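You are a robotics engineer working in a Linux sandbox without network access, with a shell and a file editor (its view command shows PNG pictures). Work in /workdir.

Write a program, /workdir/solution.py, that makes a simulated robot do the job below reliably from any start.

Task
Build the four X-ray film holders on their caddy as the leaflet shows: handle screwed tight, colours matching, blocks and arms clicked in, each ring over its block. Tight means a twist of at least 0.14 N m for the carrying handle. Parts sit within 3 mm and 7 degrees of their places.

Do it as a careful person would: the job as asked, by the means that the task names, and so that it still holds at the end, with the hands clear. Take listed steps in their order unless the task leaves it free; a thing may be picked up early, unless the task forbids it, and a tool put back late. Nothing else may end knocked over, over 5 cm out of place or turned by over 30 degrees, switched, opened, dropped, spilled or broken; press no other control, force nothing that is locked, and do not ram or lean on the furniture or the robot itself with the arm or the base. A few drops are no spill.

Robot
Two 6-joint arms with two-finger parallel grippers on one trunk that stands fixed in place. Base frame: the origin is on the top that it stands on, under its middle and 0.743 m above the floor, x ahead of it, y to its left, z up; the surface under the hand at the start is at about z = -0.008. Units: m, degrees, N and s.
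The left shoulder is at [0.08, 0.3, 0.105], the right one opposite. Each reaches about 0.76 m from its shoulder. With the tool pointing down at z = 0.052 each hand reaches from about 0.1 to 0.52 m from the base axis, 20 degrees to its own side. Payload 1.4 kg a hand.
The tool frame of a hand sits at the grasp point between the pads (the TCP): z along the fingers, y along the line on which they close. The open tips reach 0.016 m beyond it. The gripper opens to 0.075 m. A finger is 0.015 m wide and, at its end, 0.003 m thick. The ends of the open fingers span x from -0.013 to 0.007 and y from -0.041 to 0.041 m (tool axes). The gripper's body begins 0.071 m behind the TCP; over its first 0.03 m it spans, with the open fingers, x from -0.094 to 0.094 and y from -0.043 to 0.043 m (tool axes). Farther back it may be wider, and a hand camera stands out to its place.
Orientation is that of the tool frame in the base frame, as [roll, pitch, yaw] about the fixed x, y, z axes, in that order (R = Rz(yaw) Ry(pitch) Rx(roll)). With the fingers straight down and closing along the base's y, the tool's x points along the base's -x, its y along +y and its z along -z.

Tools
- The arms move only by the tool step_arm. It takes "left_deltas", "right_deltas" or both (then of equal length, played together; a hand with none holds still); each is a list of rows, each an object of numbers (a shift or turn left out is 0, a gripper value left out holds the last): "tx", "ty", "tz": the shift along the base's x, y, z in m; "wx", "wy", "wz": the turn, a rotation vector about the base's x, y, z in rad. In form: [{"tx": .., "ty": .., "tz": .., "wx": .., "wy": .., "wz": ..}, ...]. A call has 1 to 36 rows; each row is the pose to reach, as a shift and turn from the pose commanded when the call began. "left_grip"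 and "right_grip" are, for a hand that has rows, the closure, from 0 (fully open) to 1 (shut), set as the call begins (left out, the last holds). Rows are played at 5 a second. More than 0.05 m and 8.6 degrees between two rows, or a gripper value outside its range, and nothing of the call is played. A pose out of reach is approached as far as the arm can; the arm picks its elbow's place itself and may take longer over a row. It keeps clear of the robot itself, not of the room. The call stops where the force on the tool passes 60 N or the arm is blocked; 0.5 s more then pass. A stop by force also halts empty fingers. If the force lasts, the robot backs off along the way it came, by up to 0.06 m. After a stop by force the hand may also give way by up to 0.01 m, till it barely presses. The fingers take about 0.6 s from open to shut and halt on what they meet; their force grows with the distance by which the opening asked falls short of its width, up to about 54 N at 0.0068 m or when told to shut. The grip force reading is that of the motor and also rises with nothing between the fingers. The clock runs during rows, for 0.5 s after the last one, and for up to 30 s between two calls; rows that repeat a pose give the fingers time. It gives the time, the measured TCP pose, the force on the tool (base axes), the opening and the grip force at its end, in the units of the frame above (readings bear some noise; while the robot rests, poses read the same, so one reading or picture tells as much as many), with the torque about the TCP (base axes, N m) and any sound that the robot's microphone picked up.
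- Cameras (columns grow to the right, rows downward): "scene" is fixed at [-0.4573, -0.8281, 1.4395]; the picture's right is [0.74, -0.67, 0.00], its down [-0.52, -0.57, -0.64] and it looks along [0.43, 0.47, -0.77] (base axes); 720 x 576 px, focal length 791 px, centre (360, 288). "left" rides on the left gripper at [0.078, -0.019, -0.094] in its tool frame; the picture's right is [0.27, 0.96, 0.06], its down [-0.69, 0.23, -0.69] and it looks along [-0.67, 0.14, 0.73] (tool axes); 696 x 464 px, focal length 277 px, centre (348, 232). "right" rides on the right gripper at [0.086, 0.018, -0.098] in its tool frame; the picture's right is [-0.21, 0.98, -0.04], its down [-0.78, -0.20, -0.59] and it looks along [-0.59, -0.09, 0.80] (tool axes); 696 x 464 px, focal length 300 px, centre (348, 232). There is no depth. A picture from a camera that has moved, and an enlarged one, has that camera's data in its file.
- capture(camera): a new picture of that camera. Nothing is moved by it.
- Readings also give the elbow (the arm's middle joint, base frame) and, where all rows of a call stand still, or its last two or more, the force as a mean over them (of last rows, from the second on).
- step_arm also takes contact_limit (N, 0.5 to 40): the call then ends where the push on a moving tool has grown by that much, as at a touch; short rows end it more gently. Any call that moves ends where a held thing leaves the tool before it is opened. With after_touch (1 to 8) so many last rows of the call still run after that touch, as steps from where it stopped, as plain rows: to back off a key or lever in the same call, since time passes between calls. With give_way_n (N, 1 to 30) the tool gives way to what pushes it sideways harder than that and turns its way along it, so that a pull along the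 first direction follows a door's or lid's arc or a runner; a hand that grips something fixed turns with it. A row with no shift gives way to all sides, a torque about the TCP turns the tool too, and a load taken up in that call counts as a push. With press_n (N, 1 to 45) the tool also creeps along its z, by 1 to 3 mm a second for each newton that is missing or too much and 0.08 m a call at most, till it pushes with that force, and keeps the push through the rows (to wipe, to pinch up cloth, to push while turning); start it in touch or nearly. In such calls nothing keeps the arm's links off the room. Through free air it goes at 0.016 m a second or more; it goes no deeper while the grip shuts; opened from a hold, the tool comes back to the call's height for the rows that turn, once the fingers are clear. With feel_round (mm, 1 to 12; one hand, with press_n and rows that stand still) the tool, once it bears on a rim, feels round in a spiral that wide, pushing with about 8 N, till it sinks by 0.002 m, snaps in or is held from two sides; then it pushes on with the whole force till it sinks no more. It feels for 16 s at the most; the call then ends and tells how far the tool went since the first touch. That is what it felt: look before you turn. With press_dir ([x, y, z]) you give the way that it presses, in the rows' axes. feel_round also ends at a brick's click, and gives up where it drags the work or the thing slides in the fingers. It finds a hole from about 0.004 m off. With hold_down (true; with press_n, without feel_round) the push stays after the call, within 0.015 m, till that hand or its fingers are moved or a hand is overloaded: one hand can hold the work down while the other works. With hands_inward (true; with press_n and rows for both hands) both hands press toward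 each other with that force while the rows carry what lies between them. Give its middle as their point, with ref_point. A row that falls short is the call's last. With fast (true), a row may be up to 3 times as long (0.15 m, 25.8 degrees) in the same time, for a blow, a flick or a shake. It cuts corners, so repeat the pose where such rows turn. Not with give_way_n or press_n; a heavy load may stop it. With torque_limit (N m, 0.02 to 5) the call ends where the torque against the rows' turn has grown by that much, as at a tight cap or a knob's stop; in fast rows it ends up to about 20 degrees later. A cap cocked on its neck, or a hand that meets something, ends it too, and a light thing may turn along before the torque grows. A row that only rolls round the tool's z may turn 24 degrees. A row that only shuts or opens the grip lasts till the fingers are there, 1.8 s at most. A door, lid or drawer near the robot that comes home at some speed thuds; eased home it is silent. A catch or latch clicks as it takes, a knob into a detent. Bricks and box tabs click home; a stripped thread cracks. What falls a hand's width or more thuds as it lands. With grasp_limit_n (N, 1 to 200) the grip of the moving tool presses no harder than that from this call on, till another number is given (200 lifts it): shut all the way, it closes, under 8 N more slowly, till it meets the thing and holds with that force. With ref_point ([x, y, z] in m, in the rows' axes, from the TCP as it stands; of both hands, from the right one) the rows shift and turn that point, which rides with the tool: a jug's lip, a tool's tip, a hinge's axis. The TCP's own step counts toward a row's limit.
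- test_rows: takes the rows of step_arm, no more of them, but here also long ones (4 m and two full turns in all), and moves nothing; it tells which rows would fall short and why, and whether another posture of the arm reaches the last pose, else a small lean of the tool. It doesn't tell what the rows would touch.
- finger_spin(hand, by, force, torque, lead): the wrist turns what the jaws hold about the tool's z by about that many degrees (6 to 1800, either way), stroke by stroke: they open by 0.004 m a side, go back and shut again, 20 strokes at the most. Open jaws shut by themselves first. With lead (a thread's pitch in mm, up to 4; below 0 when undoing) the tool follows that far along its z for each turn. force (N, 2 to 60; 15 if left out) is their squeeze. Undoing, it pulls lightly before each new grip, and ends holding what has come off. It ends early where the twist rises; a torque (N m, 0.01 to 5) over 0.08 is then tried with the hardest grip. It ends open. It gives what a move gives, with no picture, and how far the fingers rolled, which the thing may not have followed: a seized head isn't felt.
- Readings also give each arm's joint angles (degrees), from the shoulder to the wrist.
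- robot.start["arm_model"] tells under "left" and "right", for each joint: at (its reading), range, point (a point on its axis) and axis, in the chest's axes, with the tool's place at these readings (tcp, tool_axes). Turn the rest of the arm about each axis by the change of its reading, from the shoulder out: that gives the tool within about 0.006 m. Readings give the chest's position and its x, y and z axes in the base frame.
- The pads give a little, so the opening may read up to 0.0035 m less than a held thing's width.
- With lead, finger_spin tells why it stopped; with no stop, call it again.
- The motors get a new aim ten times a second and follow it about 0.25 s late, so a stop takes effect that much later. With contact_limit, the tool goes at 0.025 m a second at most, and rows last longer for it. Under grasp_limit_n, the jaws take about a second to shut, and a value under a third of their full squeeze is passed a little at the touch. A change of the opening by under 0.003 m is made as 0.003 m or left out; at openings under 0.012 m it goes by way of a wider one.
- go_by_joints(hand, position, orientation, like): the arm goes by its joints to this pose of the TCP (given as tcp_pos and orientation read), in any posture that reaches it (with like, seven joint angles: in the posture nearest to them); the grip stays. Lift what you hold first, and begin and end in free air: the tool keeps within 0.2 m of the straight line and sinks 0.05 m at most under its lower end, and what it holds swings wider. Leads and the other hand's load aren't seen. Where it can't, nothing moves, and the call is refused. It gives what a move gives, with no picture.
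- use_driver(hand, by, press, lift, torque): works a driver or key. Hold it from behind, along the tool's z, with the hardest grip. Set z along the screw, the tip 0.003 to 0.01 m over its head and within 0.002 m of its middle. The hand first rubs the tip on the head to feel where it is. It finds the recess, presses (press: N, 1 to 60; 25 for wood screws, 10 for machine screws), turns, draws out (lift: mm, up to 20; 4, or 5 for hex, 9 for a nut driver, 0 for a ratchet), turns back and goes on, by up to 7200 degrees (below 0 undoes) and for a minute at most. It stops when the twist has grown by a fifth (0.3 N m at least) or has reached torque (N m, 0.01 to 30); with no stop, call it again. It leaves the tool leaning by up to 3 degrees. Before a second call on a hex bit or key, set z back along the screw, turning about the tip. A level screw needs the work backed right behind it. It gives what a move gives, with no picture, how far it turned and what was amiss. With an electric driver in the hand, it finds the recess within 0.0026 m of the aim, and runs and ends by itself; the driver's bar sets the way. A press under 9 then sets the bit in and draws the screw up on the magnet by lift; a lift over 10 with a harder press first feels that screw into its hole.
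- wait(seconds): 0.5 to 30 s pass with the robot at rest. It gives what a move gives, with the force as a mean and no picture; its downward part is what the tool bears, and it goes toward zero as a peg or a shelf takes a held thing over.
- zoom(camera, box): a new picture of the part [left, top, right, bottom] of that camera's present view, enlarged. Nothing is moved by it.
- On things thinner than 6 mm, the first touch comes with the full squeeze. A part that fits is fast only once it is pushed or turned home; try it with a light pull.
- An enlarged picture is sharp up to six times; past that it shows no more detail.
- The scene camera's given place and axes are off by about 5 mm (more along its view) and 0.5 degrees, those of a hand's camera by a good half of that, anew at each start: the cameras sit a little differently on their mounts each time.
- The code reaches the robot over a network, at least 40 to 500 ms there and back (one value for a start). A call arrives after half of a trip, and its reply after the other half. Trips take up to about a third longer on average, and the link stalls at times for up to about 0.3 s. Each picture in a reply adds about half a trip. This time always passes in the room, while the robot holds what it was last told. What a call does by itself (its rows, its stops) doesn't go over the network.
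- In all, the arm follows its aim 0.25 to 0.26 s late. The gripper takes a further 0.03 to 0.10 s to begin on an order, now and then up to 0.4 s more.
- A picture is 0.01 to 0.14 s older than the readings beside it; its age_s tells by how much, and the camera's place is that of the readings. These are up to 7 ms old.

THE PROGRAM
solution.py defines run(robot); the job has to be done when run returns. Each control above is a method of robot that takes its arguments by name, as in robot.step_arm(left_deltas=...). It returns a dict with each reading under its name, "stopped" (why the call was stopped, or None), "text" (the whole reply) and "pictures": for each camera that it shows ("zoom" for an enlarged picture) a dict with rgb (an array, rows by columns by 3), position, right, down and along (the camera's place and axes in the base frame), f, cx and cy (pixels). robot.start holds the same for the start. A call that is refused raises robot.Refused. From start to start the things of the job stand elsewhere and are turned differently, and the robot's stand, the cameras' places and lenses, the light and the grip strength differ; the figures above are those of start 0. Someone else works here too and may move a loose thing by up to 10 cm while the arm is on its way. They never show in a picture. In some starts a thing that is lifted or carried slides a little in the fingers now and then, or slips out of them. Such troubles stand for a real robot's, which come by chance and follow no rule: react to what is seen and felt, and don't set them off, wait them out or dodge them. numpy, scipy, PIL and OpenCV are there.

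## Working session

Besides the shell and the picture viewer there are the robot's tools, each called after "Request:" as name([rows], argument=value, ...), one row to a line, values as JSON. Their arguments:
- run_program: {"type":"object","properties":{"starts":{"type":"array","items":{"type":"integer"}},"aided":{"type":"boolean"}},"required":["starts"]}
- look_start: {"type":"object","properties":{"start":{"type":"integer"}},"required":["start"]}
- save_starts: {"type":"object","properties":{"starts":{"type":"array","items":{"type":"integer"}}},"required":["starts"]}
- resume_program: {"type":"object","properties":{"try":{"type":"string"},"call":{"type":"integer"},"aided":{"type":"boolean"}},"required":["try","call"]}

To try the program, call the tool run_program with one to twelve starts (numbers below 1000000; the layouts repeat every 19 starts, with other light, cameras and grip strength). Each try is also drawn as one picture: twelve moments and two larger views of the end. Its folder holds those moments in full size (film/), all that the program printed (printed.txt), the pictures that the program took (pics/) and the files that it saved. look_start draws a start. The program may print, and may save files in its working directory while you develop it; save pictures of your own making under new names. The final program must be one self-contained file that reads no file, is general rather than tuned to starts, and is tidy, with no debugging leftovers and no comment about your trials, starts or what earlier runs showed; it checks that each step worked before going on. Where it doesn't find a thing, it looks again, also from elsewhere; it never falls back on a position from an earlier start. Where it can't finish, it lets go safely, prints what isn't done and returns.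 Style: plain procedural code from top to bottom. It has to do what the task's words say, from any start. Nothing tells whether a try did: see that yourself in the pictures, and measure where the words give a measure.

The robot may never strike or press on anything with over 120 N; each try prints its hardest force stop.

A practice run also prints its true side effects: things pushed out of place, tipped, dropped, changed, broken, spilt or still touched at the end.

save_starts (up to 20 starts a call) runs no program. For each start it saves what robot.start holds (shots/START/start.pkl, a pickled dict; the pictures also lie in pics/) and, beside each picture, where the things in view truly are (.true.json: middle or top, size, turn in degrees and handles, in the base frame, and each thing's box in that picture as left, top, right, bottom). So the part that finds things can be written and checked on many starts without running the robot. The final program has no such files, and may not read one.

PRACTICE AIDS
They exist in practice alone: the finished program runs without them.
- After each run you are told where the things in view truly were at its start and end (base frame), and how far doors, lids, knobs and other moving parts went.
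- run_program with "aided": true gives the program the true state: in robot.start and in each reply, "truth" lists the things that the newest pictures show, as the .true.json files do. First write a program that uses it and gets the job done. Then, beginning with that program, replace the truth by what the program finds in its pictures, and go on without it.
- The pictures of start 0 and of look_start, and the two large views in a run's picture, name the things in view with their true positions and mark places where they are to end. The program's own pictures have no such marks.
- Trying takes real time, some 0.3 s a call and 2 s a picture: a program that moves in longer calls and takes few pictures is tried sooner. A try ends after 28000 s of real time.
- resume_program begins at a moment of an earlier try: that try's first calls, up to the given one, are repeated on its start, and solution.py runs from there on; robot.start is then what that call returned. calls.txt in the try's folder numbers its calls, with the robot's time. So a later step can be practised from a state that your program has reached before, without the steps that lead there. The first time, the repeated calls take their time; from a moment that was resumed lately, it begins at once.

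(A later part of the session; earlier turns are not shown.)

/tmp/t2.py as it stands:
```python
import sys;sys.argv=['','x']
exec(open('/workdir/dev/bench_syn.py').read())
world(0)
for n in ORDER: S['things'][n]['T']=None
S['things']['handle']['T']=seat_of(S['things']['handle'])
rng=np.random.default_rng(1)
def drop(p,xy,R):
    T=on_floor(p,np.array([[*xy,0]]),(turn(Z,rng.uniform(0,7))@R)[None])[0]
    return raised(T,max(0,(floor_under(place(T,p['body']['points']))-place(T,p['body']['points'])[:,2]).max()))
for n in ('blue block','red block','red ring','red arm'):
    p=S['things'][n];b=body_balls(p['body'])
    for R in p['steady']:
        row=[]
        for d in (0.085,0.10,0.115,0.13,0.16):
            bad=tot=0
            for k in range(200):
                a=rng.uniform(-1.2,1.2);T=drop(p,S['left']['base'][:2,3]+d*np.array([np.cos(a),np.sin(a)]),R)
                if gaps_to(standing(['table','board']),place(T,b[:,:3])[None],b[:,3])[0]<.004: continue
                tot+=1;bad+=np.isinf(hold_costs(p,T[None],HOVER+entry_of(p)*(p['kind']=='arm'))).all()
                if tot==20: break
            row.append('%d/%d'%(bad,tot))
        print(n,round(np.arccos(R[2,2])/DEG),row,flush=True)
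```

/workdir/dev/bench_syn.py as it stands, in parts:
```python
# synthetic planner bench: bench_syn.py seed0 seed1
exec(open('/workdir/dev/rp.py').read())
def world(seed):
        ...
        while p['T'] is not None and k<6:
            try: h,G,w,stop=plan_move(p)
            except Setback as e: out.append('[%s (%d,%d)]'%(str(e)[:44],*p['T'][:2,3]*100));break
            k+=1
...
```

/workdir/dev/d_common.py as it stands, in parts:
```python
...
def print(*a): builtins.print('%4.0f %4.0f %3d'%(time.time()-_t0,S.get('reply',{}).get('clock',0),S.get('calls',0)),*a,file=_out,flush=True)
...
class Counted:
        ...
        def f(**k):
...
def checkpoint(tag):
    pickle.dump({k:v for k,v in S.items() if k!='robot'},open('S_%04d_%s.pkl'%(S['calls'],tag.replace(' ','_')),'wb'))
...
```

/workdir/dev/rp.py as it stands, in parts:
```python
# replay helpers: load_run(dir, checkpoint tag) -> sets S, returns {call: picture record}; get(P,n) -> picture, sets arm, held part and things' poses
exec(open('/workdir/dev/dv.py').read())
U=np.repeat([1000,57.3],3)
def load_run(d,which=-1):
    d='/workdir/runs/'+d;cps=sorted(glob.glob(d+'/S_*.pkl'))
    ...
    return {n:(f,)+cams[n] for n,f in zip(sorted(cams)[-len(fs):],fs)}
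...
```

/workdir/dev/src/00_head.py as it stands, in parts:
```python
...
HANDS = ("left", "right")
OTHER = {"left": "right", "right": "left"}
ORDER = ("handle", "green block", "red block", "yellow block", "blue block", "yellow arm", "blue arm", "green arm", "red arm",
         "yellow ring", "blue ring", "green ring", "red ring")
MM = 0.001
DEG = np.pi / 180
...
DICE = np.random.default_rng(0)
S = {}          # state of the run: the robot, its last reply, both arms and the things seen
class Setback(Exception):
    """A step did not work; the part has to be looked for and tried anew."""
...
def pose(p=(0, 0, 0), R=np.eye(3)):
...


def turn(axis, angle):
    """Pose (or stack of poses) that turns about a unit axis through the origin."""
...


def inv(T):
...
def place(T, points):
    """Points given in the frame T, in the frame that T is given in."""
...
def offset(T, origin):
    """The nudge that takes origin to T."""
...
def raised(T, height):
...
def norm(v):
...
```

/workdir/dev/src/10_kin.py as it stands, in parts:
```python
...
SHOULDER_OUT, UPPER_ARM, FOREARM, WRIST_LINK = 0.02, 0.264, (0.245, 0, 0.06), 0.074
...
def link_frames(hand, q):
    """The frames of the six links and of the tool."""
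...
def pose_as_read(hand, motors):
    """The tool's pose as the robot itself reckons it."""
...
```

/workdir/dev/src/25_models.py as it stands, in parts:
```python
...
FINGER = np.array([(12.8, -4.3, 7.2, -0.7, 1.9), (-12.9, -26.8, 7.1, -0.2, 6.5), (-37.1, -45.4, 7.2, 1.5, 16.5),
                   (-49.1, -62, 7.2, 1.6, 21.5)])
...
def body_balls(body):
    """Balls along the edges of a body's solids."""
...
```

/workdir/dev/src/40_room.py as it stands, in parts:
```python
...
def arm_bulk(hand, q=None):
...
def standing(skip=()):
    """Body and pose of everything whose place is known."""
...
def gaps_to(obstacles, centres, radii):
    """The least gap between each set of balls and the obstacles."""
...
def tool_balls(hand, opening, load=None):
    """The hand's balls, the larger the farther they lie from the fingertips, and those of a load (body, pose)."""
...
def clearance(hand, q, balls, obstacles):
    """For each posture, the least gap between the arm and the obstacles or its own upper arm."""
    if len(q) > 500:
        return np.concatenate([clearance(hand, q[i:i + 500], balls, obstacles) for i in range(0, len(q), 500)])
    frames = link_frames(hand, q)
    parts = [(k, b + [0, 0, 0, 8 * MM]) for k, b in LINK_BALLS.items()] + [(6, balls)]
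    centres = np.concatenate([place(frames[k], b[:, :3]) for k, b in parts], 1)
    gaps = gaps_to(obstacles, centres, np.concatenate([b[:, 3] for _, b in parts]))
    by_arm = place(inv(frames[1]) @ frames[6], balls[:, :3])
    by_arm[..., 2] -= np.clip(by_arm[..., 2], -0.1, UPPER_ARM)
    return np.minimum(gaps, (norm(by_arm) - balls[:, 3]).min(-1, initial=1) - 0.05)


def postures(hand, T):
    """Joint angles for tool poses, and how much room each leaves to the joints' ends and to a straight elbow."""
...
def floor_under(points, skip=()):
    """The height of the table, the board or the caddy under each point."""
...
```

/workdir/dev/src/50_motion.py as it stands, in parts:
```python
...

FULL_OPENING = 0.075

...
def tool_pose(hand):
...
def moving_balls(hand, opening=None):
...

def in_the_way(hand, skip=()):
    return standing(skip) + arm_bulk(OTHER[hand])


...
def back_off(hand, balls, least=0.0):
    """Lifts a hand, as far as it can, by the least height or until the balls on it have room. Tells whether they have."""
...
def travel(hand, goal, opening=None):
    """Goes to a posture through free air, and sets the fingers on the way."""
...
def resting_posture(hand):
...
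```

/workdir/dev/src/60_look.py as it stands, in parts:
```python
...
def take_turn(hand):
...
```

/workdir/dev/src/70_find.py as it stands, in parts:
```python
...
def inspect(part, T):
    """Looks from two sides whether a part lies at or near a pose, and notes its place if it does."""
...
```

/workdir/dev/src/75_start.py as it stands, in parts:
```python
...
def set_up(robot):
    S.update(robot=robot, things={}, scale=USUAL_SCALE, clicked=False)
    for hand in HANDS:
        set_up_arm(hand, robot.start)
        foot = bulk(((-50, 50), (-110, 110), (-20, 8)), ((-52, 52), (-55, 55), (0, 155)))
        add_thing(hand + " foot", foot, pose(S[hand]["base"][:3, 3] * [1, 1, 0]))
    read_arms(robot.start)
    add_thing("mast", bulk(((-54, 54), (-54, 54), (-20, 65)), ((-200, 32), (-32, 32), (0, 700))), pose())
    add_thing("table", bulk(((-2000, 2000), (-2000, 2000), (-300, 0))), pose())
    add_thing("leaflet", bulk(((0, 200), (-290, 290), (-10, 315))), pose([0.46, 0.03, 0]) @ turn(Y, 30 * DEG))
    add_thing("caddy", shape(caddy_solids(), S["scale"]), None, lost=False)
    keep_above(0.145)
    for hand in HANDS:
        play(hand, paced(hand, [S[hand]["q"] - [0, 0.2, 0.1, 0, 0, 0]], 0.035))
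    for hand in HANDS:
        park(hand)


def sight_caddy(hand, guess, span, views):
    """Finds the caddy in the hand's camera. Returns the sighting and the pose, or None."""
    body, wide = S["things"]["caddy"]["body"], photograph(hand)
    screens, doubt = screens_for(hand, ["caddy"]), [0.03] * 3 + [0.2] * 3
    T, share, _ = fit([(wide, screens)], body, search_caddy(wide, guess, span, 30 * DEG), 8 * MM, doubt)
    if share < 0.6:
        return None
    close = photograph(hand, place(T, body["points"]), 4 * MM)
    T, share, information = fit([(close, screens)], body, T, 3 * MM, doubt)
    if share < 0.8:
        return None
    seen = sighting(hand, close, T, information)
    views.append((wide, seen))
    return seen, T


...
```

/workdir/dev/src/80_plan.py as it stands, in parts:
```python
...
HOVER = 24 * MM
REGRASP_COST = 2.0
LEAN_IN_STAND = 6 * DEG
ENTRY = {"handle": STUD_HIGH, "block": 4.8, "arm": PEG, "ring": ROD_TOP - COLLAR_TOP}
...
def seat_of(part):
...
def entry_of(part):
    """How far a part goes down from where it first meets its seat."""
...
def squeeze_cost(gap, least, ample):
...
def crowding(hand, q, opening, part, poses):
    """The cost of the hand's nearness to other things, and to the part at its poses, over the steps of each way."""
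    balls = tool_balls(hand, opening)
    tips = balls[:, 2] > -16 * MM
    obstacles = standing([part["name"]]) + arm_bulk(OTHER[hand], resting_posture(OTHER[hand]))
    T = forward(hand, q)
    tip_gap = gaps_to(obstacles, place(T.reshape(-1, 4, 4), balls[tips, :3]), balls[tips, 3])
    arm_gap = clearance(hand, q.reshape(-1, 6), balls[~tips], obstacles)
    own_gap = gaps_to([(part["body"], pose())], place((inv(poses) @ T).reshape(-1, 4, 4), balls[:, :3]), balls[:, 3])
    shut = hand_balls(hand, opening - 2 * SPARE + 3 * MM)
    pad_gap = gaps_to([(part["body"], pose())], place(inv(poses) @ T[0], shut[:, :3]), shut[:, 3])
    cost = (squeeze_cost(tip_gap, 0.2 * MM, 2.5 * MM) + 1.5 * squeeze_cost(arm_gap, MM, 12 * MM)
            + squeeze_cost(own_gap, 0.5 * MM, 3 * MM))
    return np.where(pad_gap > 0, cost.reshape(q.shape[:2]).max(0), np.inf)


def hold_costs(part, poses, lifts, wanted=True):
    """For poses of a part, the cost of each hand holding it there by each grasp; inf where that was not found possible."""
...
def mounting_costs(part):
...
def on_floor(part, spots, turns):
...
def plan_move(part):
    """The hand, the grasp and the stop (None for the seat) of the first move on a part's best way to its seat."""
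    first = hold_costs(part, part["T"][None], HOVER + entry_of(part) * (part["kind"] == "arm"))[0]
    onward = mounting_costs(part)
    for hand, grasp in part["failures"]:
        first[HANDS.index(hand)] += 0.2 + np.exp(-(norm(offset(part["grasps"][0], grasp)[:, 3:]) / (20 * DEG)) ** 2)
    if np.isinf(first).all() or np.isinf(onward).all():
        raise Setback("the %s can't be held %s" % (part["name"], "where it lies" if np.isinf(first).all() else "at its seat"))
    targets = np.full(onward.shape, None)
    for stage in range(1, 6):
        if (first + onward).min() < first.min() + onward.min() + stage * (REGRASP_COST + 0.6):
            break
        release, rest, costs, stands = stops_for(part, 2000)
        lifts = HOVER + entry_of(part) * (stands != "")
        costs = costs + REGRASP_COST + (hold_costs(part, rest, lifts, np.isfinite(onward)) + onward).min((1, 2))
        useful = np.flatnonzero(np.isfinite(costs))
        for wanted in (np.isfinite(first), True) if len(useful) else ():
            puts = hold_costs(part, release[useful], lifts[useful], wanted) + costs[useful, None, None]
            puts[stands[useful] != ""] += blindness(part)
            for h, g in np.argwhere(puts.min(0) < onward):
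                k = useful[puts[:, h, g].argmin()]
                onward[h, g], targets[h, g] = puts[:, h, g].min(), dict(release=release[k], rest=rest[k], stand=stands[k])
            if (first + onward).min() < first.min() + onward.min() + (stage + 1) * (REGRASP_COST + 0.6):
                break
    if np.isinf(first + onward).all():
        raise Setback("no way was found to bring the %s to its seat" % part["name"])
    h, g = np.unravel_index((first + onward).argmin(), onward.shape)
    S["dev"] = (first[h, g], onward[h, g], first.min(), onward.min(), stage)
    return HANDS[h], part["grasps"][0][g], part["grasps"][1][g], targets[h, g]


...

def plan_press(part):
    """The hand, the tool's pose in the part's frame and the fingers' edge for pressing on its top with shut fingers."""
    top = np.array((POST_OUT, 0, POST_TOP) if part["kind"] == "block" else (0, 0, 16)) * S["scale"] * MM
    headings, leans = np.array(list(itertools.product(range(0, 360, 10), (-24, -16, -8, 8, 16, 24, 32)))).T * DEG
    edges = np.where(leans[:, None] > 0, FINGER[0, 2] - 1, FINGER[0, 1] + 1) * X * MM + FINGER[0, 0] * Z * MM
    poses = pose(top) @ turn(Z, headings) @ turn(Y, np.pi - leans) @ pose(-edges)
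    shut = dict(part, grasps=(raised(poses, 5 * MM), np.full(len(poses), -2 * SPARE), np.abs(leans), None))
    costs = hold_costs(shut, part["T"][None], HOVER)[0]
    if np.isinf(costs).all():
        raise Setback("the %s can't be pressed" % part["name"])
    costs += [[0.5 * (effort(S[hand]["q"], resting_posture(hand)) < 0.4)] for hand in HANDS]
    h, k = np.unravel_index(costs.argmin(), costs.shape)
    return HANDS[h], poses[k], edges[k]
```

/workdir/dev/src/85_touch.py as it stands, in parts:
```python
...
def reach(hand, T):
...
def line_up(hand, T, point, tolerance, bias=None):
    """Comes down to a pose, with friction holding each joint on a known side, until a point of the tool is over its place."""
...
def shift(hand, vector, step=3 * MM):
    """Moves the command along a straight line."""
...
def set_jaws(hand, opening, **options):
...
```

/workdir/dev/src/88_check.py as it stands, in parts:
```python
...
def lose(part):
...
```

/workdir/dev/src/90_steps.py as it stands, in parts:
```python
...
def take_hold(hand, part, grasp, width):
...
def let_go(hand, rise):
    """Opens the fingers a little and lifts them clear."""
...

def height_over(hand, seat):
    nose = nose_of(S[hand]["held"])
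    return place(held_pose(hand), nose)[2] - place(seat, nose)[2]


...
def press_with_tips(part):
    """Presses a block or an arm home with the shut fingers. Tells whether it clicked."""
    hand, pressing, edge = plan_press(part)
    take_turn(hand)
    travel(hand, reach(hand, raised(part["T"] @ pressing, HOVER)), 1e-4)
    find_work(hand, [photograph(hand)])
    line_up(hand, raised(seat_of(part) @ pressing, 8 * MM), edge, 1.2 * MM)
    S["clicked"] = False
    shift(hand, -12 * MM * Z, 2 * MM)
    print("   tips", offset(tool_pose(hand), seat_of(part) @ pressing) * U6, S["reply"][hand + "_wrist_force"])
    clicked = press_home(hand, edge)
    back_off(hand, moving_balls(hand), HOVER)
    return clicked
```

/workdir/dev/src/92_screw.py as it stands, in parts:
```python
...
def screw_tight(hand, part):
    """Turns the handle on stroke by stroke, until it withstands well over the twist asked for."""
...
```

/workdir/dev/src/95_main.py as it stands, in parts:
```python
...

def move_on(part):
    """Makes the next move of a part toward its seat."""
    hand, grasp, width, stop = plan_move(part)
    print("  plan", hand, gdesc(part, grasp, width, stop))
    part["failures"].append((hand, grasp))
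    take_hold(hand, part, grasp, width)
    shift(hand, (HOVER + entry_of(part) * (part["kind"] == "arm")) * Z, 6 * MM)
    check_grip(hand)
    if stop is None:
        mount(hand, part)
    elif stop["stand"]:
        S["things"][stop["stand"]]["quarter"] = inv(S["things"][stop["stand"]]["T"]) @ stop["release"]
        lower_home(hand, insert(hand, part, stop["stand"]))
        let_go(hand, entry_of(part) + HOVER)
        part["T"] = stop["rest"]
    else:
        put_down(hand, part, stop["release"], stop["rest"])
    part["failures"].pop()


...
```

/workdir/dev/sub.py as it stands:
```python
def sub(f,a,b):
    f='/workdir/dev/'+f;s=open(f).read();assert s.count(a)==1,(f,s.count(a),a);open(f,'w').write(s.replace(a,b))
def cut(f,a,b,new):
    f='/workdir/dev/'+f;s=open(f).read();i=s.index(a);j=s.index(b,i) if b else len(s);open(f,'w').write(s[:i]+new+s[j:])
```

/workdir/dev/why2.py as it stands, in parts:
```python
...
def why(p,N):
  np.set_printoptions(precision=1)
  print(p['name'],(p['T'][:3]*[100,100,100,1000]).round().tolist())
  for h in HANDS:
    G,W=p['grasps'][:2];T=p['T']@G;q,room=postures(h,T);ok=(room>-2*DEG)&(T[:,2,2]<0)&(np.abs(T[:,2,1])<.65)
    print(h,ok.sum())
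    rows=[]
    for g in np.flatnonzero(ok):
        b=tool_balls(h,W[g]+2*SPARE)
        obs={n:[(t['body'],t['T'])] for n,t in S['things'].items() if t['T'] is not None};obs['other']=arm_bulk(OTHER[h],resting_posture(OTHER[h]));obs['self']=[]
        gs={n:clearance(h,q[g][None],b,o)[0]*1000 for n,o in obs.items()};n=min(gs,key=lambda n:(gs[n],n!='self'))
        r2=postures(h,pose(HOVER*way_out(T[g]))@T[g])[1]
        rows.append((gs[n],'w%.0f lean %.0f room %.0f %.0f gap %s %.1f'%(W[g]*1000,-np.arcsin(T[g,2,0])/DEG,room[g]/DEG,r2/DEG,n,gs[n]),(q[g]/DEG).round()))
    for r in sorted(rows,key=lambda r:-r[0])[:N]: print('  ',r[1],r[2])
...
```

View /tmp/m.png

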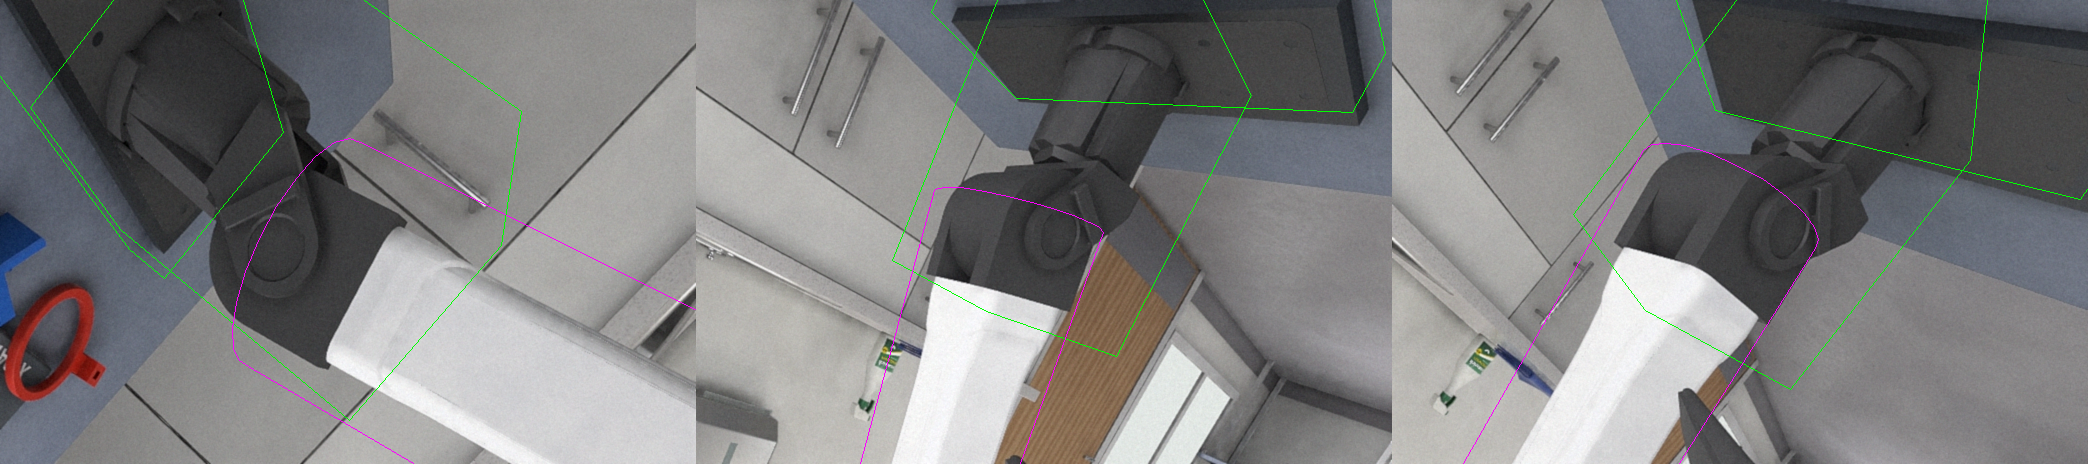

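```bash
cd /workdir/dev; python3 - <<'EOF'
from sub import *
sub('src/75_start.py','((-52, 52), (-55, 55), (0, 155))','((-38, 38), (-38, 38), (0, 140))')
sub('src/40_room.py','initial=1) - 0.05)','initial=1) - 0.04)')
EOF
cat > d_probe.py <<'EOF'
def main(robot):
    robot=Counted(robot);set_up(robot);out=[]
    for h in HANDS:
      set_jaws(h,0.03)
      b=S[h]['base'][:3,3];n=60000
      d=DICE.uniform(.07,.16,n);a=DICE.uniform(-1.3,1.3,n)
      T=pose([b[0],b[1],0])@turn(Z,a)@pose(np.c_[d,0*d,DICE.uniform(0,.06,n)])@turn(Z,DICE.uniform(-1.5,1.5,n))@turn(Y,(180+DICE.uniform(0,65,n))*DEG)@turn(Z,DICE.uniform(-2.2,2.2,n))
      q,room=postures(h,T);q=q[room>3*DEG][:4000];bl=tool_balls(h,0.03)
      g=clearance(h,q,bl,[]);f=clearance(h,q,bl,[(S['things'][h+' foot']['body'],S['things'][h+' foot']['T'])])
      for i in np.flatnonzero((f>-.012)&(f<.022))[:200]:
        row=offset(pose_as_read(h,q[i]),pose_as_read(h,S[h]['command']))
        r=robot.r.test_rows(**{h+'_deltas':[dict(zip(("tx","ty","tz","wx","wy","wz"),row.tolist()))]})
        out.append((h,q[i],g[i],f[i],r['text']))
    pickle.dump(out,open('probe.pkl','wb'));checkpoint('x')
EOF
./mk d_probe.py
```

```text
(no output)
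```

Request:
run_program(starts=[0], aided=true)

```text
start 0: the program ran to its end; ended at 141 s after 408 calls; force stops 0; side effects: none; picture: runs/026_start0/film.png
truly, at the start (base frame, m): blue aiming ring middle [0.439, 0.355, 0.007], turned -138.0 degrees; yellow aiming ring middle [0.406, -0.342, 0.007], turned 7.0 degrees; red aiming ring middle [0.178, 0.389, 0.004], turned 93.0 degrees; green aiming ring middle [0.274, -0.374, 0.006], turned -88.0 degrees; carrying handle middle [0.375, 0.196, 0.064], turned 35.0 degrees; blue bite block middle [0.172, 0.293, 0.007], turned 154.0 degrees; blue aiming arm middle [0.472, 0.261, 0.004], turned 175.0 degrees; yellow bite block middle [0.319, -0.224, 0.015], turned -146.0 degrees; yellow aiming arm middle [0.487, -0.374, 0.004], turned 83.0 degrees; red bite block middle [0.27, 0.284, 0.015], turned 26.0 degrees; red aiming arm middle [0.331, 0.423, 0.003], turned -143.0 degrees; green bite block middle [0.075, -0.144, 0.008], turned 168.0 degrees; green aiming arm middle [0.498, -0.241, 0.004], turned -176.0 degrees; holder caddy middle [0.341, 0.046, 0.013], turned -89.0 degrees; film holder work board middle [0.341, 0.019, 0.003], turned -89.0 degrees; leaflet middle [0.605, 0.036, 0.125], turned -88.0 degrees
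truly, at the end (base frame, m): blue aiming ring middle [0.439, 0.355, 0.007], turned -138.0 degrees; yellow aiming ring middle [0.406, -0.342, 0.007], turned 7.0 degrees; red aiming ring middle [0.178, 0.389, 0.004], turned 93.0 degrees; green aiming ring middle [0.274, -0.374, 0.006], turned -88.0 degrees; carrying handle middle [0.375, 0.196, 0.064], turned 35.0 degrees; blue bite block middle [0.172, 0.293, 0.007], turned 154.0 degrees; blue aiming arm middle [0.472, 0.261, 0.004], turned 175.0 degrees; yellow bite block middle [0.319, -0.224, 0.015], turned -146.0 degrees; yellow aiming arm middle [0.487, -0.374, 0.004], turned 83.0 degrees; red bite block middle [0.27, 0.284, 0.015], turned 26.0 degrees; red aiming arm middle [0.331, 0.423, 0.003], turned -143.0 degrees; green bite block middle [0.075, -0.144, 0.008], turned 168.0 degrees; green aiming arm middle [0.498, -0.241, 0.004], turned -176.0 degrees
```

```bash
cd /workdir/dev; cat > /tmp/t4.py <<'EOF'
exec(open('/workdir/dev/rp.py').read())
S.update(pickle.load(open(glob.glob('/workdir/runs/026_start0/S_*')[0],'rb')))
o=pickle.load(open('/workdir/runs/026_start0/probe.pkl','rb'))
import collections
print(collections.Counter(re.sub(r'[-0-9.]+','N',t[4])[:175] for t in o).most_common(8))
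bad=np.array(['meet' in t[4] and 'no clear posture' in t[4] for t in o]);f=np.array([t[3] for t in o])*1000
for a in range(-12,22,3): k=(f>=a)&(f<a+3);print(a,bad[k].sum(),k.sum(),end=' | ')
print()
for t,b in zip(o,bad):
    if b and t[3]>0:
        h,q=t[:2];F=link_frames(h,q);bl=tool_balls(h,.03);p=place(inv(F[1])@F[6],bl[:,:3]);z=p.copy();z[:,2]-=z[:,2].clip(-.1,.264);k=(norm(z)-bl[:,3]).argmin()
        print(h,(q/DEG).round(),'%.0f %.0f'%(t[2]*1000,t[3]*1000),(bl[k]*1000).round(),(p[k]*1000).round(),re.search(r'short by (\S+)',t[4])[1])
EOF
python3 /tmp/t4.py | head -50
```

```text
[('every row is in reach', 237), ("left hand would fall short: row N (row N: the arm would meet the robot's body; short by N m and N degrees; no clear posture reaches the last pose from here)", 25), ("left hand would fall short: row N (row N: the arm would meet the robot's body; short by N m and N degrees; no clear posture reaches the last pose from here; it does with the t", 23), ("right hand would fall short: row N (row N: the arm would meet the robot's body; short by N m and N degrees; no clear posture reaches the last pose from here; it does with the ", 23), ("right hand would fall short: row N (row N: the arm would meet the robot's body; short by N m and N degrees; no clear posture reaches the last pose from here)", 22), ('right hand would fall short: row N (row N: joint N at its end (N is at the shoulder); short by N m and N degrees; another posture of the arm reaches the last pose)', 17), ('left hand would fall short: row N (row N: joint N at its end (N is at the shoulder); short by N m and N degrees; no clear posture reaches the last pose from here)', 12), ('right hand would fall short: row N (row N: joint N at its end (N is at the shoulder); short by N m and N degrees; no clear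 posture reaches the last pose from here)', 12)]
-12 16 27 | -9 18 34 | -6 13 32 | -3 16 46 | 0 3 30 | 3 9 38 | 6 5 41 | 9 5 34 | 12 4 38 | 15 3 35 | 18 1 29 | 21 0 16 | 
left [-48.   1.  49.  71. -13.  74.] 13 6 [  6. -16.  10.   2.] [ 54.   3. -89.] 0.006
left [ 31.   8.  54.  71.  -9. -47.] 4 4 [ -3.  28. -57.  14.] [ 51. -28. -18.] 0.004
left [-89.  29.  36.  80.  41. -71.] 30 11 [  84.  -21. -101.   22.] [123. -53.  -7.] 0.159
left [-89. -18.  53.  69.   4.  58.] 6 6 [-13. -17.   0.   3.] [ 40.  30. -81.] 0.032
left [ 68. -25.  61.  57.  -0. -94.] 4 4 [-44.  25. -42.  11.] [ 54.  -2. -84.] 0.012
left [ 70.  11.  52.  71. -34.  82.] 21 5 [ -3. -28. -57.  14.] [ 69. -30. -29.] 0.02
left [ -8.   8.  51.  75.  -2. -75.] 6 1 [-18.  17.  -6.   4.] [ 42. -26. -65.] 0.02
left [ 46. -18.  47.  76.  -5.  61.] 2 2 [  6. -16.  10.   2.] [ 39.  20. -66.] 0.009
left [-53.  -7.  45.  75.   6. -62.] 19 19 [ 6. 16. 10.  2.] [ 58. -19. -67.] 0.018
left [111.  36.  38.  78. -20. -36.] 30 4 [ -3.  28. -57.  14.] [109. -39.  24.] 0.022
left [ 37. -14.  51.  71.  25. -47.] 12 12 [  6. -16.  10.   2.] [ 44.  30. -92.] 0.028
left [-91.  14.  47.  64.  20.  44.] 30 3 [  84.  -21. -101.   22.] [73. 92. 62.] 0.004
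left [-91.  -5.  46.  71.  -0.  57.] 30 17 [  6. -16.  10.   2.] [ 65.  33. -76.] 0.045
left [-90.  19.  41.  75.  14.  26.] 13 13 [  84.  -21. -101.   22.] [55. 52. 89.] 0.021
left [-77.  17.  41.  74.   9. -21.] 18 4 [  84.  -21. -101.   22.] [ 59. -54.  61.] 0.052
left [101.  26.  38.  79. -16. -40.] 30 16 [ -3.  28. -57.  14.] [104. -35.  23.] 0.009
right [-80.  21.  40.  80.   6.  13.] 10 10 [  90.   18. -105.   22.] [ 50.  53. 102.] 0.032
right [38. -8. 52. 63. 16. 25.] 25 8 [ -3. -28. -57.  14.] [ 76.  23. -36.] 0.033
right [ 61.  18.  41.  81.  -2. -38.] 15 9 [ 6. 16. 10.  2.] [ 52. -23. -37.] 0.01
right [-113.   27.   44.   80.   23.   45.] 30 5 [ -8. -29. -73.  19.] [91. 41. 32.] 0.037
right [ 50. -24.  53.  64.   4.  37.] 7 7 [  6. -16.  10.   2.] [ 38.  30. -96.] 0.014
right [ 99.  21.  37.  82. -32.  67.] 30 7 [  0. -25. -42.  10.] [100. -39.  12.] 0.189
right [ 75.  13.  45.  75.   2. -33.] 4 4 [ 6. 16. 10.  2.] [ 46.  -7. -57.] 0.043
right [ 94.  39.  25.  82. -19.  -6.] 19 14 [  90.   18. -105.   22.] [ 80. -16. 127.] 0.04
right [-97.   8.  51.  72.  16.  31.] 11 9 [ -3. -28. -57.  14.] [ 59.  28. -12.] 0.033
right [-4. -2. 52. 73.  9. 40.] 2 2 [  0. -25. -42.  10.] [ 43.  29. -23.] 0.017
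right [-50.   5.  54.  72.   3.  94.] 7 7 [-44. -25. -42.  11.] [ 57.   9. -44.] 0.005
right [ 67.  16.  48.  75. -22. -53.] 30 15 [ -8.  29. -73.  19.] [ 87. -45.  15.] 0.01
right [ 68.  -9.  46.  71. -11.  58.] 19 16 [  6. -16.  10.   2.] [ 61.   0. -80.] 0.02
right [106.  11.  43.  80. -33.  69.] 30 12 [  0. -25. -42.  10.] [ 82. -40.  -3.] 0.202
```

```bash
cd /workdir/dev; cat > /tmp/t5.py <<'EOF'
exec(open('/workdir/dev/rp.py').read())
S.update(pickle.load(open(glob.glob('/workdir/runs/026_start0/S_*')[0],'rb')))
o=[t for t in pickle.load(open('/workdir/runs/026_start0/probe.pkl','rb')) if 'every row' in t[4] or "meet the robot" in t[4] and 'no clear posture' in t[4] and float(re.search(r'short by (\S+)',t[4])[1])<.1]
bad=np.array(['meet' in t[4] for t in o]);print(len(o),bad.sum())
P=[];A=[];Rr=[]
for t in o:
    h,q=t[:2];F=link_frames(h,q);bl=tool_balls(h,.03)
    P.append(place(F[6],bl[:,:3])-S[h]['base'][:3,3]*[1,1,0]);Rr.append(bl[:,3])
    z=place(inv(F[1])@F[6],bl[:,:3]);z[:,2]-=z[:,2].clip(0,.264);A.append((norm(z)-bl[:,3]).min())
P=np.array(P)*1000;A=np.array(A)*1000;Rr=np.array(Rr)*1000
def bx(w,l,h):
    out=np.abs(P)-[w,l,h];out[...,2]=P[...,2]-h
    return (norm(np.maximum(out,0))+np.minimum(out.max(-1),0)-Rr).min(1)
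B1={(w,l,h):bx(w,l,h) for w in (44,50,56,62) for l in (110,125) for h in (8,20,30,40,50,60)}
B2={(w,l,h):bx(w,l,h) for w in (32,38,44,50) for l in (38,46,55,65) for h in (80,110,140,155)}
res=[]
for k1,g1 in B1.items():
  for k2,g2 in B2.items():
    for r in (30,35,40,45,50):
        ok=np.minimum(np.minimum(g1,g2),A-r)>1
        res.append(((ok&bad).sum(),(ok&~bad).sum(),k1,k2,r))
for m in (0,1,2,3,5,8,12,20): print(max((r for r in res if r[0]<=m),key=lambda r:r[1]))
print([r for r in res if r[2]==(50,110,8) and r[3]==(50,55,155) and r[4]==50])
EOF
python3 /tmp/t5.py; python3 /tmp/t2.py
```

```text
320 83
(np.int64(0), np.int64(128), (44, 125, 40), (44, 65, 110), 50)
(np.int64(1), np.int64(141), (44, 110, 40), (44, 65, 110), 50)
(np.int64(2), np.int64(162), (44, 125, 40), (50, 65, 110), 35)
(np.int64(3), np.int64(177), (44, 110, 40), (50, 65, 110), 35)
(np.int64(5), np.int64(191), (44, 110, 40), (50, 46, 140), 30)
(np.int64(8), np.int64(196), (44, 110, 40), (44, 46, 140), 30)
(np.int64(11), np.int64(198), (44, 110, 40), (38, 46, 140), 30)
(np.int64(19), np.int64(203), (50, 110, 8), (44, 65, 110), 35)
[(np.int64(17), np.int64(149), (50, 110, 8), (50, 55, 155), 50)]
blue block 0 ['8/20', '2/20', '0/20', '0/20', '0/20']
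blue block 96 ['17/20', '2/20', '0/20', '0/20', '0/20']
blue block 96 ['15/20', '5/20', '1/20', '0/20', '0/20']
blue block 99 ['17/20', '6/20', '0/20', '0/20', '0/20']
blue block 129 ['15/20', '11/20', '0/20', '0/20', '0/20']
red block 0 ['14/20', '1/20', '0/20', '0/20', '0/20']
red block 95 ['16/20', '9/20', '1/20', '0/20', '0/20']
red block 115 ['13/20', '4/20', '0/20', '0/20', '0/20']
red block 127 ['14/20', '9/20', '2/20', '0/20', '0/20']
red block 115 ['9/20', '7/20', '3/20', '0/20', '0/20']
red ring 173 ['0/0', '15/20', '8/20', '6/20', '3/20']
red ring 0 ['0/0', '10/20', '0/20', '0/20', '0/20']
red arm 94 ['2/6', '0/20', '3/20', '1/20', '0/20']
red arm 94 ['7/16', '0/20', '2/20', '0/20', '0/20']
```

```bash
cd /workdir/dev; python3 - <<'EOF'
from sub import *
sub('src/75_start.py','((-50, 50), (-110, 110), (-20, 8)), ((-38, 38), (-38, 38), (0, 140))','((-47, 47), (-110, 110), (-20, 38)), ((-48, 48), (-48, 48), (0, 140))')
sub('src/40_room.py','initial=1) - 0.04)','initial=1) - 0.039)')
sub('src/40_room.py','by_arm[..., 2], -0.1, UPPER_ARM)','by_arm[..., 2], 0, UPPER_ARM)')
sub('src/80_plan.py','''    """The hand, the grasp and the stop (None for the seat) of the first move on a part's best way to its seat."""''',
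'''    """The first move on a part's best way to its seat: hand, grasp, width and stop (None for the seat). None if there is no way."""''')
sub('src/80_plan.py','''    if np.isinf(first).all() or np.isinf(onward).all():
        raise Setback("the %s can't be held %s" % (part["name"], "where it lies" if np.isinf(first).all() else "at its seat"))
''','''    if np.isinf(onward).all():
        raise Setback("the %s can't be held at its seat" % part["name"])
    if np.isinf(first).all():
        return None
''')
sub('src/80_plan.py','''        raise Setback("no way was found to bring the %s to its seat" % part["name"])
''','''        return None
''')
sub('src/80_plan.py','''def plan_press(part):''','''def plan_sweep(part, count=6000):
    """The hand, the tool's first pose and its way for sweeping a part with shut fingers to where it is easier to hold."""
    balls, others = body_balls(part["body"]), standing([part["name"], "table"])
    ways = SWEEP * turn(Z, np.arange(0, 360, 15) * DEG)[:, :3, 0]
    swept = pose(np.multiply.outer([0.15, 0.35, 0.55, 0.75], ways)) @ part["T"]
    free = np.min([gaps_to(others, place(T, balls[:, :3]), balls[:, 3]) for T in swept], 0)
    handy = np.log1p(np.isfinite(hold_costs(part, swept[-1], HOVER)).sum((1, 2)))
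    outward = norm(swept[-1, :, :2, 3] - [0.25, 0])
    k, heights = DICE.integers(len(ways), size=count), DICE.uniform(2 * MM, 14 * MM, count)
    tips = place(part["T"], balls[:, :3].mean(0)) - DICE.uniform(0, 0.65, (count, 1)) * ways[k]
    tips[:, 2] = place(part["T"], part["body"]["points"])[:, 2].min() + heights
    heading, lean, roll = DICE.uniform([0, 120, 0], [360, 180, 360], (count, 3)).T * DEG
    T = pose(tips) @ turn(Z, heading) @ turn(Y, lean) @ turn(Z, roll) @ pose(-FINGER[0, 0] * MM * Z)
    steps = pose([np.tile(1.5 * HOVER * Z, (count, 1)), *np.multiply.outer([0, 0.33, 0.67, 1], ways[k])]) @ T
    costs = np.full((len(HANDS), count), np.inf)
    for h, hand in enumerate(HANDS):
        q, room = postures(hand, steps)
        i = np.flatnonzero(room.min(0) > 3 * DEG)
        tool, obstacles = tool_balls(hand, 0), in_the_way(hand, [part["name"]], resting_posture(OTHER[hand]))
        gap = np.min([clearance(hand, step[i], tool, obstacles) for step in q], 0)
        own_gap = np.min([gaps_to([(part["body"], part["T"])], place(step[i], tool[:, :3]), tool[:, 3]) for step in steps[:2]], 0)
        costs[h, i] = squeeze_cost(gap, -MM, 2 * MM) + squeeze_cost(own_gap, 2 * MM, 6 * MM) + own_gap / (20 * MM)
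    costs += (2 * outward - handy + np.maximum(-free / MM - 2, 0))[k] + heights / (3 * MM)
    if np.isinf(costs).all():
        raise Setback("the %s can't be reached where it lies" % part["name"])
    h, i = np.unravel_index(costs.argmin(), costs.shape)
    return HANDS[h], T[i], ways[k[i]]


def plan_press(part):''')
sub('src/80_plan.py','''REGRASP_COST = 2.0
''','''SWEEP = 85 * MM
REGRASP_COST = 2.0
''')
sub('src/80_plan.py','''    obstacles = standing([part["name"]]) + arm_bulk(OTHER[hand], resting_posture(OTHER[hand]))
''','''    obstacles = in_the_way(hand, [part["name"]], resting_posture(OTHER[hand]))
''')
sub('src/50_motion.py','''def in_the_way(hand, skip=()):
    return standing(skip) + arm_bulk(OTHER[hand])''','''def in_the_way(hand, skip=(), other_posture=None):
    return standing(skip) + arm_bulk(OTHER[hand], other_posture)''')
sub('src/90_steps.py','''def height_over(hand, seat):''','''def sweep(part):
    """Pushes a part along the floor with the shut fingers."""
    hand, T, way = plan_sweep(part)
    print("  sweep", hand, T[:3, 3] * 1000, way * 1000, T[:3, 2])
    take_turn(hand)
    travel(hand, reach(hand, raised(T, 1.5 * HOVER)), SHUT)
    line_up(hand, raised(T, 14 * MM), 8 * MM * Z, 2 * MM)
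    part.update(T=None, last=pose(0.7 * way) @ part["T"])
    for vector in ((T - tool_pose(hand))[2, 3] * Z, way, -0.1 * way):
        shift(hand, vector, 4 * MM)
    back_off(hand, moving_balls(hand), 2 * HOVER)


def height_over(hand, seat):''')
sub('src/90_steps.py','HOVER)), 1e-4)','HOVER)), SHUT)')
sub('src/50_motion.py','FULL_OPENING = 0.075','SHUT, FULL_OPENING = 0.1 * MM, 75 * MM')
sub('src/95_main.py','''    hand, grasp, width, stop = plan_move(part)
    print("  plan"''','''    move = plan_move(part) if len(part["failures"]) < 3 else None
    if move is None:
        return find_new_way(part)
    hand, grasp, width, stop = move
    print("  plan"''')
sub('src/95_main.py','''def move_on(part):''','''def find_new_way(part):
    """Looks closely at a part that can't be taken as it seems to lie, and pushes it elsewhere if that doesn't help."""
    tried, part["failures"] = len(part["failures"]), []
    lose(part)
    inspect(part, part["last"])
    if part["T"] is not None and (tried or plan_move(part) is None):
        sweep(part)


def move_on(part):''')
EOF
sed -n '/^def fit_part/,/^def build/p' src/95_main.py | head -5; grep -n "plan_move" src/*.py
```

```text
def fit_part(part):
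    """Brings a part to its seat and makes it fast. Tells whether that worked."""
    presses = 0
    for _ in range(20):
        checkpoint(part["name"])
src/80_plan.py:158:def plan_move(part):
src/95_main.py:62:    if part["T"] is not None and (tried or plan_move(part) is None):
src/95_main.py:68:    move = plan_move(part) if len(part["failures"]) < 3 else None
src/95_main.py:129:                hand, grasp, width, _ = plan_move(part)
```

```bash
cd /workdir/dev; python3 - <<'EOF'
from sub import *
sub('src/80_plan.py','''    first = hold_costs(part, part["T"][None], HOVER + entry_of(part) * (part["kind"] == "arm"))[0]
    onward = mounting_costs(part)
''','''    onward = mounting_costs(part)
    if part["kind"] == "handle":
        alike = part["T"] @ turn(Z, np.arange(0, 360, 15) * DEG)
        part["T"] = alike[(hold_costs(part, alike, HOVER, onward < onward.min() + 1.5) + onward).min((1, 2)).argmin()]
    first = hold_costs(part, part["T"][None], HOVER + entry_of(part) * (part["kind"] == "arm"))[0]
''')
sub('src/95_main.py','''                hand, grasp, width, _ = plan_move(part)
                take_hold(hand, part, grasp, width)
                screw_tight(hand, part)
                let_go(hand, HOVER)
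                part.update(fast=True, T=seat_of(part))
''','''                screw_on(part)
''')
sub('src/95_main.py','''def find_new_way(part):''','''def screw_on(part):
    """Takes hold of the handle where it already sits on the stud, and tightens it."""
    costs = mounting_costs(part)
    if np.isinf(costs).all():
        raise Setback("the handle can't be held on its stud")
    h, g = np.unravel_index((costs + DICE.uniform(0, 0.3, costs.shape)).argmin(), costs.shape)
    part["T"] = pose(part["T"][:3, 3], seat_of(part)[:3, :3])
    take_hold(HANDS[h], part, part["grasps"][0][g], part["grasps"][1][g])
    screw_tight(HANDS[h], part)
    let_go(HANDS[h], HOVER)
    part.update(fast=True, T=seat_of(part))


def find_new_way(part):''')
sub('bench_syn.py',"try: h,G,w,stop=plan_move(p)\n            except Setback as e:","""try:
                m=plan_move(p)
                if m is None: out.append('~');k+=1;p['T']=pose(.7*plan_sweep(p)[2])@p['T'];continue
                h,G,w,stop=m
            except Setback as e:""")
EOF
cat > /tmp/t2.py <<'EOF'
import sys;sys.argv=['','x']
exec(open('/workdir/dev/bench_syn.py').read())
world(0)
for n in ORDER: S['things'][n]['T']=None
S['things']['handle']['T']=seat_of(S['things']['handle'])
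rng=np.random.default_rng(1)
def drop(p,xy,R):
    T=on_floor(p,np.array([[*xy,0]]),(turn(Z,rng.uniform(0,7))@R)[None])[0]
    return raised(T,max(0,(floor_under(place(T,p['body']['points']))-place(T,p['body']['points'])[:,2]).max()))
for n in ('blue block','red ring','red arm'):
    p=S['things'][n];b=body_balls(p['body'])
    for R in p['steady']:
        row=[];ts=[]
        for d in (0.085,0.10,0.13):
            bad=tot=no=still=0
            for k in range(200):
                a=rng.uniform(-1.2,1.2);T=drop(p,S['left']['base'][:2,3]+d*np.array([np.cos(a),np.sin(a)]),R)
                if gaps_to(standing(['table','board']),place(T,b[:,:3])[None],b[:,3])[0]<.004: continue
                tot+=1
                if np.isinf(hold_costs(p,T[None],HOVER+entry_of(p)*(p['kind']=='arm'))).all():
                    bad+=1;p['T']=T;t0=time.time()
                    try: h,T0,w=plan_sweep(p);still+=np.isinf(hold_costs(p,(pose(.7*w)@T)[None],HOVER)).all()
                    except Setback: no+=1
                    p['T']=None;ts.append(time.time()-t0)
                if tot==8: break
            row.append('%d/%d nosweep %d still %d'%(bad,tot,no,still))
        print(n,round(np.arccos(R[2,2])/DEG),row,'%.1fs'%np.mean(ts+[0]),flush=True)
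EOF
(python3 /tmp/t2.py > /tmp/o1 2>&1 &  python3 bench_syn.py 0 10 > /tmp/o2 2>&1; wait); cat /tmp/o1 /tmp/o2
```

```text
blue block 0 ['2/8 nosweep 0 still 0', '0/8 nosweep 0 still 0', '0/8 nosweep 0 still 0'] 0.9s
blue block 96 ['7/8 nosweep 0 still 0', '1/8 nosweep 0 still 0', '0/8 nosweep 0 still 0'] 1.2s
blue block 96 ['5/8 nosweep 0 still 0', '1/8 nosweep 0 still 0', '0/8 nosweep 0 still 0'] 1.3s
blue block 99 ['5/8 nosweep 0 still 0', '1/8 nosweep 0 still 0', '0/8 nosweep 0 still 0'] 1.3s
blue block 129 ['4/8 nosweep 0 still 0', '4/8 nosweep 0 still 0', '0/8 nosweep 0 still 0'] 1.3s
red ring 173 ['0/0 nosweep 0 still 0', '8/8 nosweep 0 still 1', '3/8 nosweep 0 still 1'] 1.8s
red ring 0 ['0/0 nosweep 0 still 0', '0/8 nosweep 0 still 0', '0/8 nosweep 0 still 0'] 0.0s
red arm 94 ['0/3 nosweep 0 still 0', '0/8 nosweep 0 still 0', '1/8 nosweep 0 still 0'] 0.7s
red arm 94 ['6/8 nosweep 0 still 0', '1/8 nosweep 0 still 0', '0/8 nosweep 0 still 0'] 1.3s
0 0 12s 1 1 1 1 2 2 1 2 1 1 2 1 2
1 1 14s 1 1 1 1 2 2 2 1 2 1 1 1 2
2 2 14s 1 1 1 1 2 1 2 3 2 1 1 1 2
3 3 74s 1 1 1 1 ~ ~ ~ ~ ~ ~ 6 2 2 1 2 1 1 1 1
4 4 134s 1 1 1 1 ~ ~ ~ ~ ~ ~ 6 2 2 1 2 ~ ~ ~ ~ ~ ~ 6 1 1 1
5 6 71s 1 1 1 1 ~ ~ ~ ~ ~ 6 2 1 3 1 1 1 2 1
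6 7 46s 1 1 0 1 ~ ~ 5 2 3 2 2 1 1 1 1
7 8 29s 1 1 2 3 2 2 2 3 3 2 2 1 1
8 9 13s 1 1 1 1 3 2 2 1 2 2 1 1 1
9 10 23s 1 1 1 1 3 2 2 3 3 1 1 1 2
```

```bash
cd /workdir/dev; cat > /tmp/t6.py <<'EOF'
import sys;A=sys.argv;sys.argv=['','x']
exec(open('/workdir/dev/bench_syn.py').read())
def gdesc(p,G,w,stop):
    to=seat_of(p) if stop is None else stop['release'];L=lambda T:-np.arcsin((T@G)[2,0])/DEG
    return 'w%.0f %+.0f>%+.0f %s [%.1f %.1f]'%(w/S['scale']*1000,L(p['T']),L(to),'SEAT' if stop is None else stop['stand'] or 'tbl(%d,%d,t%d>%d)'%(*to[:2,3]*100,norm(offset(to,stop['rest'])[3:])/DEG+.5,np.arccos(stop['rest'][2,2])/DEG),*S['dev'][:2])
for seed in map(int,A[1].split(',')):
    world(seed);name=A[2];p=S['things'][name];xy=place(p['T'],p['body']['middle'])[:2]
    for n in ORDER[:ORDER.index(name)]: S['things'][n]['T']=seat_of(S['things'][n])
    for R in p['steady']:
        if R[2,2]>.9: continue
        T=on_floor(p,np.array([[*xy,0]]),(turn(Z,DICE.uniform(0,7))@R)[None])[0]
        p['T']=raised(T,max(0,(floor_under(place(T,p['body']['points']))-place(T,p['body']['points'])[:,2]).max()));out=[];t0=time.time()
        for k in range(5):
            m=plan_move(p)
            if m is None: out.append('NONE');break
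            out.append(gdesc(p,*m[1:]))
            if m[3] is None: break
            p['T']=m[3]['rest']
        print(seed,round(np.arccos(R[2,2])/DEG),'%.0fs'%(time.time()-t0),' | '.join(out),flush=True)
EOF
(python3 /tmp/t6.py 3,4 'blue block' > /tmp/o1 2>&1 &  python3 /tmp/t6.py 5,6 'blue block' > /tmp/o2 2>&1; python3 /tmp/t6.py 4,5,6 'yellow ring' >> /tmp/o2 2>&1; wait); cat /tmp/o1 /tmp/o2
```

```text
3 96 2s w13 -29>+42 tbl(14,3,t25>0) [0.7 3.2] | w13 +15>+15 SEAT [0.0 0.2]
3 96 2s w13 -21>+50 tbl(18,4,t25>0) [0.1 3.3] | w13 +7>+7 SEAT [0.0 0.0]
3 99 2s w20 -24>+50 tbl(13,-10,t25>0) [0.8 3.6] | w13 +15>+15 SEAT [0.0 0.2]
3 129 12s NONE
4 96 1s w13 -29>+42 tbl(29,28,t25>0) [0.1 3.1] | w20 -15>-15 SEAT [0.0 0.1]
4 96 7s w32 -0>-0 tbl(21,-15,t0>96) [0.4 6.7] | w13 +36>-35 tbl(24,-5,t25>0) [0.2 3.2] | w13 +0>+0 SEAT [0.0 0.0]
4 99 5s w32 -7>-7 tbl(10,8,t12>99) [0.8 7.3] | w20 -24>+50 tbl(15,-10,t25>0) [0.4 4.0] | w13 +7>+7 SEAT [0.0 0.0]
4 129 11s NONE
5 96 1s w13 -21>+50 tbl(13,13,t25>0) [0.5 3.6] | w20 -22>-22 SEAT [0.0 0.2]
5 96 1s w13 -21>+50 tbl(15,7,t25>0) [0.1 3.5] | w13 +0>+0 SEAT [0.0 0.0]
5 99 1s w20 -24>+50 tbl(18,-11,t25>0) [0.6 3.9] | w13 +0>+0 SEAT [0.0 0.0]
5 129 12s NONE
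6 96 6s w32 +0>+0 tbl(23,-18,t0>96) [0.4 6.2] | w13 -29>+42 tbl(10,2,t25>0) [0.1 3.1] | w13 +7>+7 SEAT [0.0 0.0]
6 96 2s w13 -21>+50 tbl(13,-12,t25>0) [0.1 3.4] | w13 +7>+7 SEAT [0.0 0.0]
6 99 2s w20 -24>+50 tbl(16,-1,t25>0) [0.5 3.8] | w13 +7>+7 SEAT [0.0 0.0]
6 129 14s NONE
4 173 23s w14 -16>-14 tbl(21,-14,t30>173) [0.4 13.8] | NONE
5 173 12s NONE
6 173 11s NONE
```

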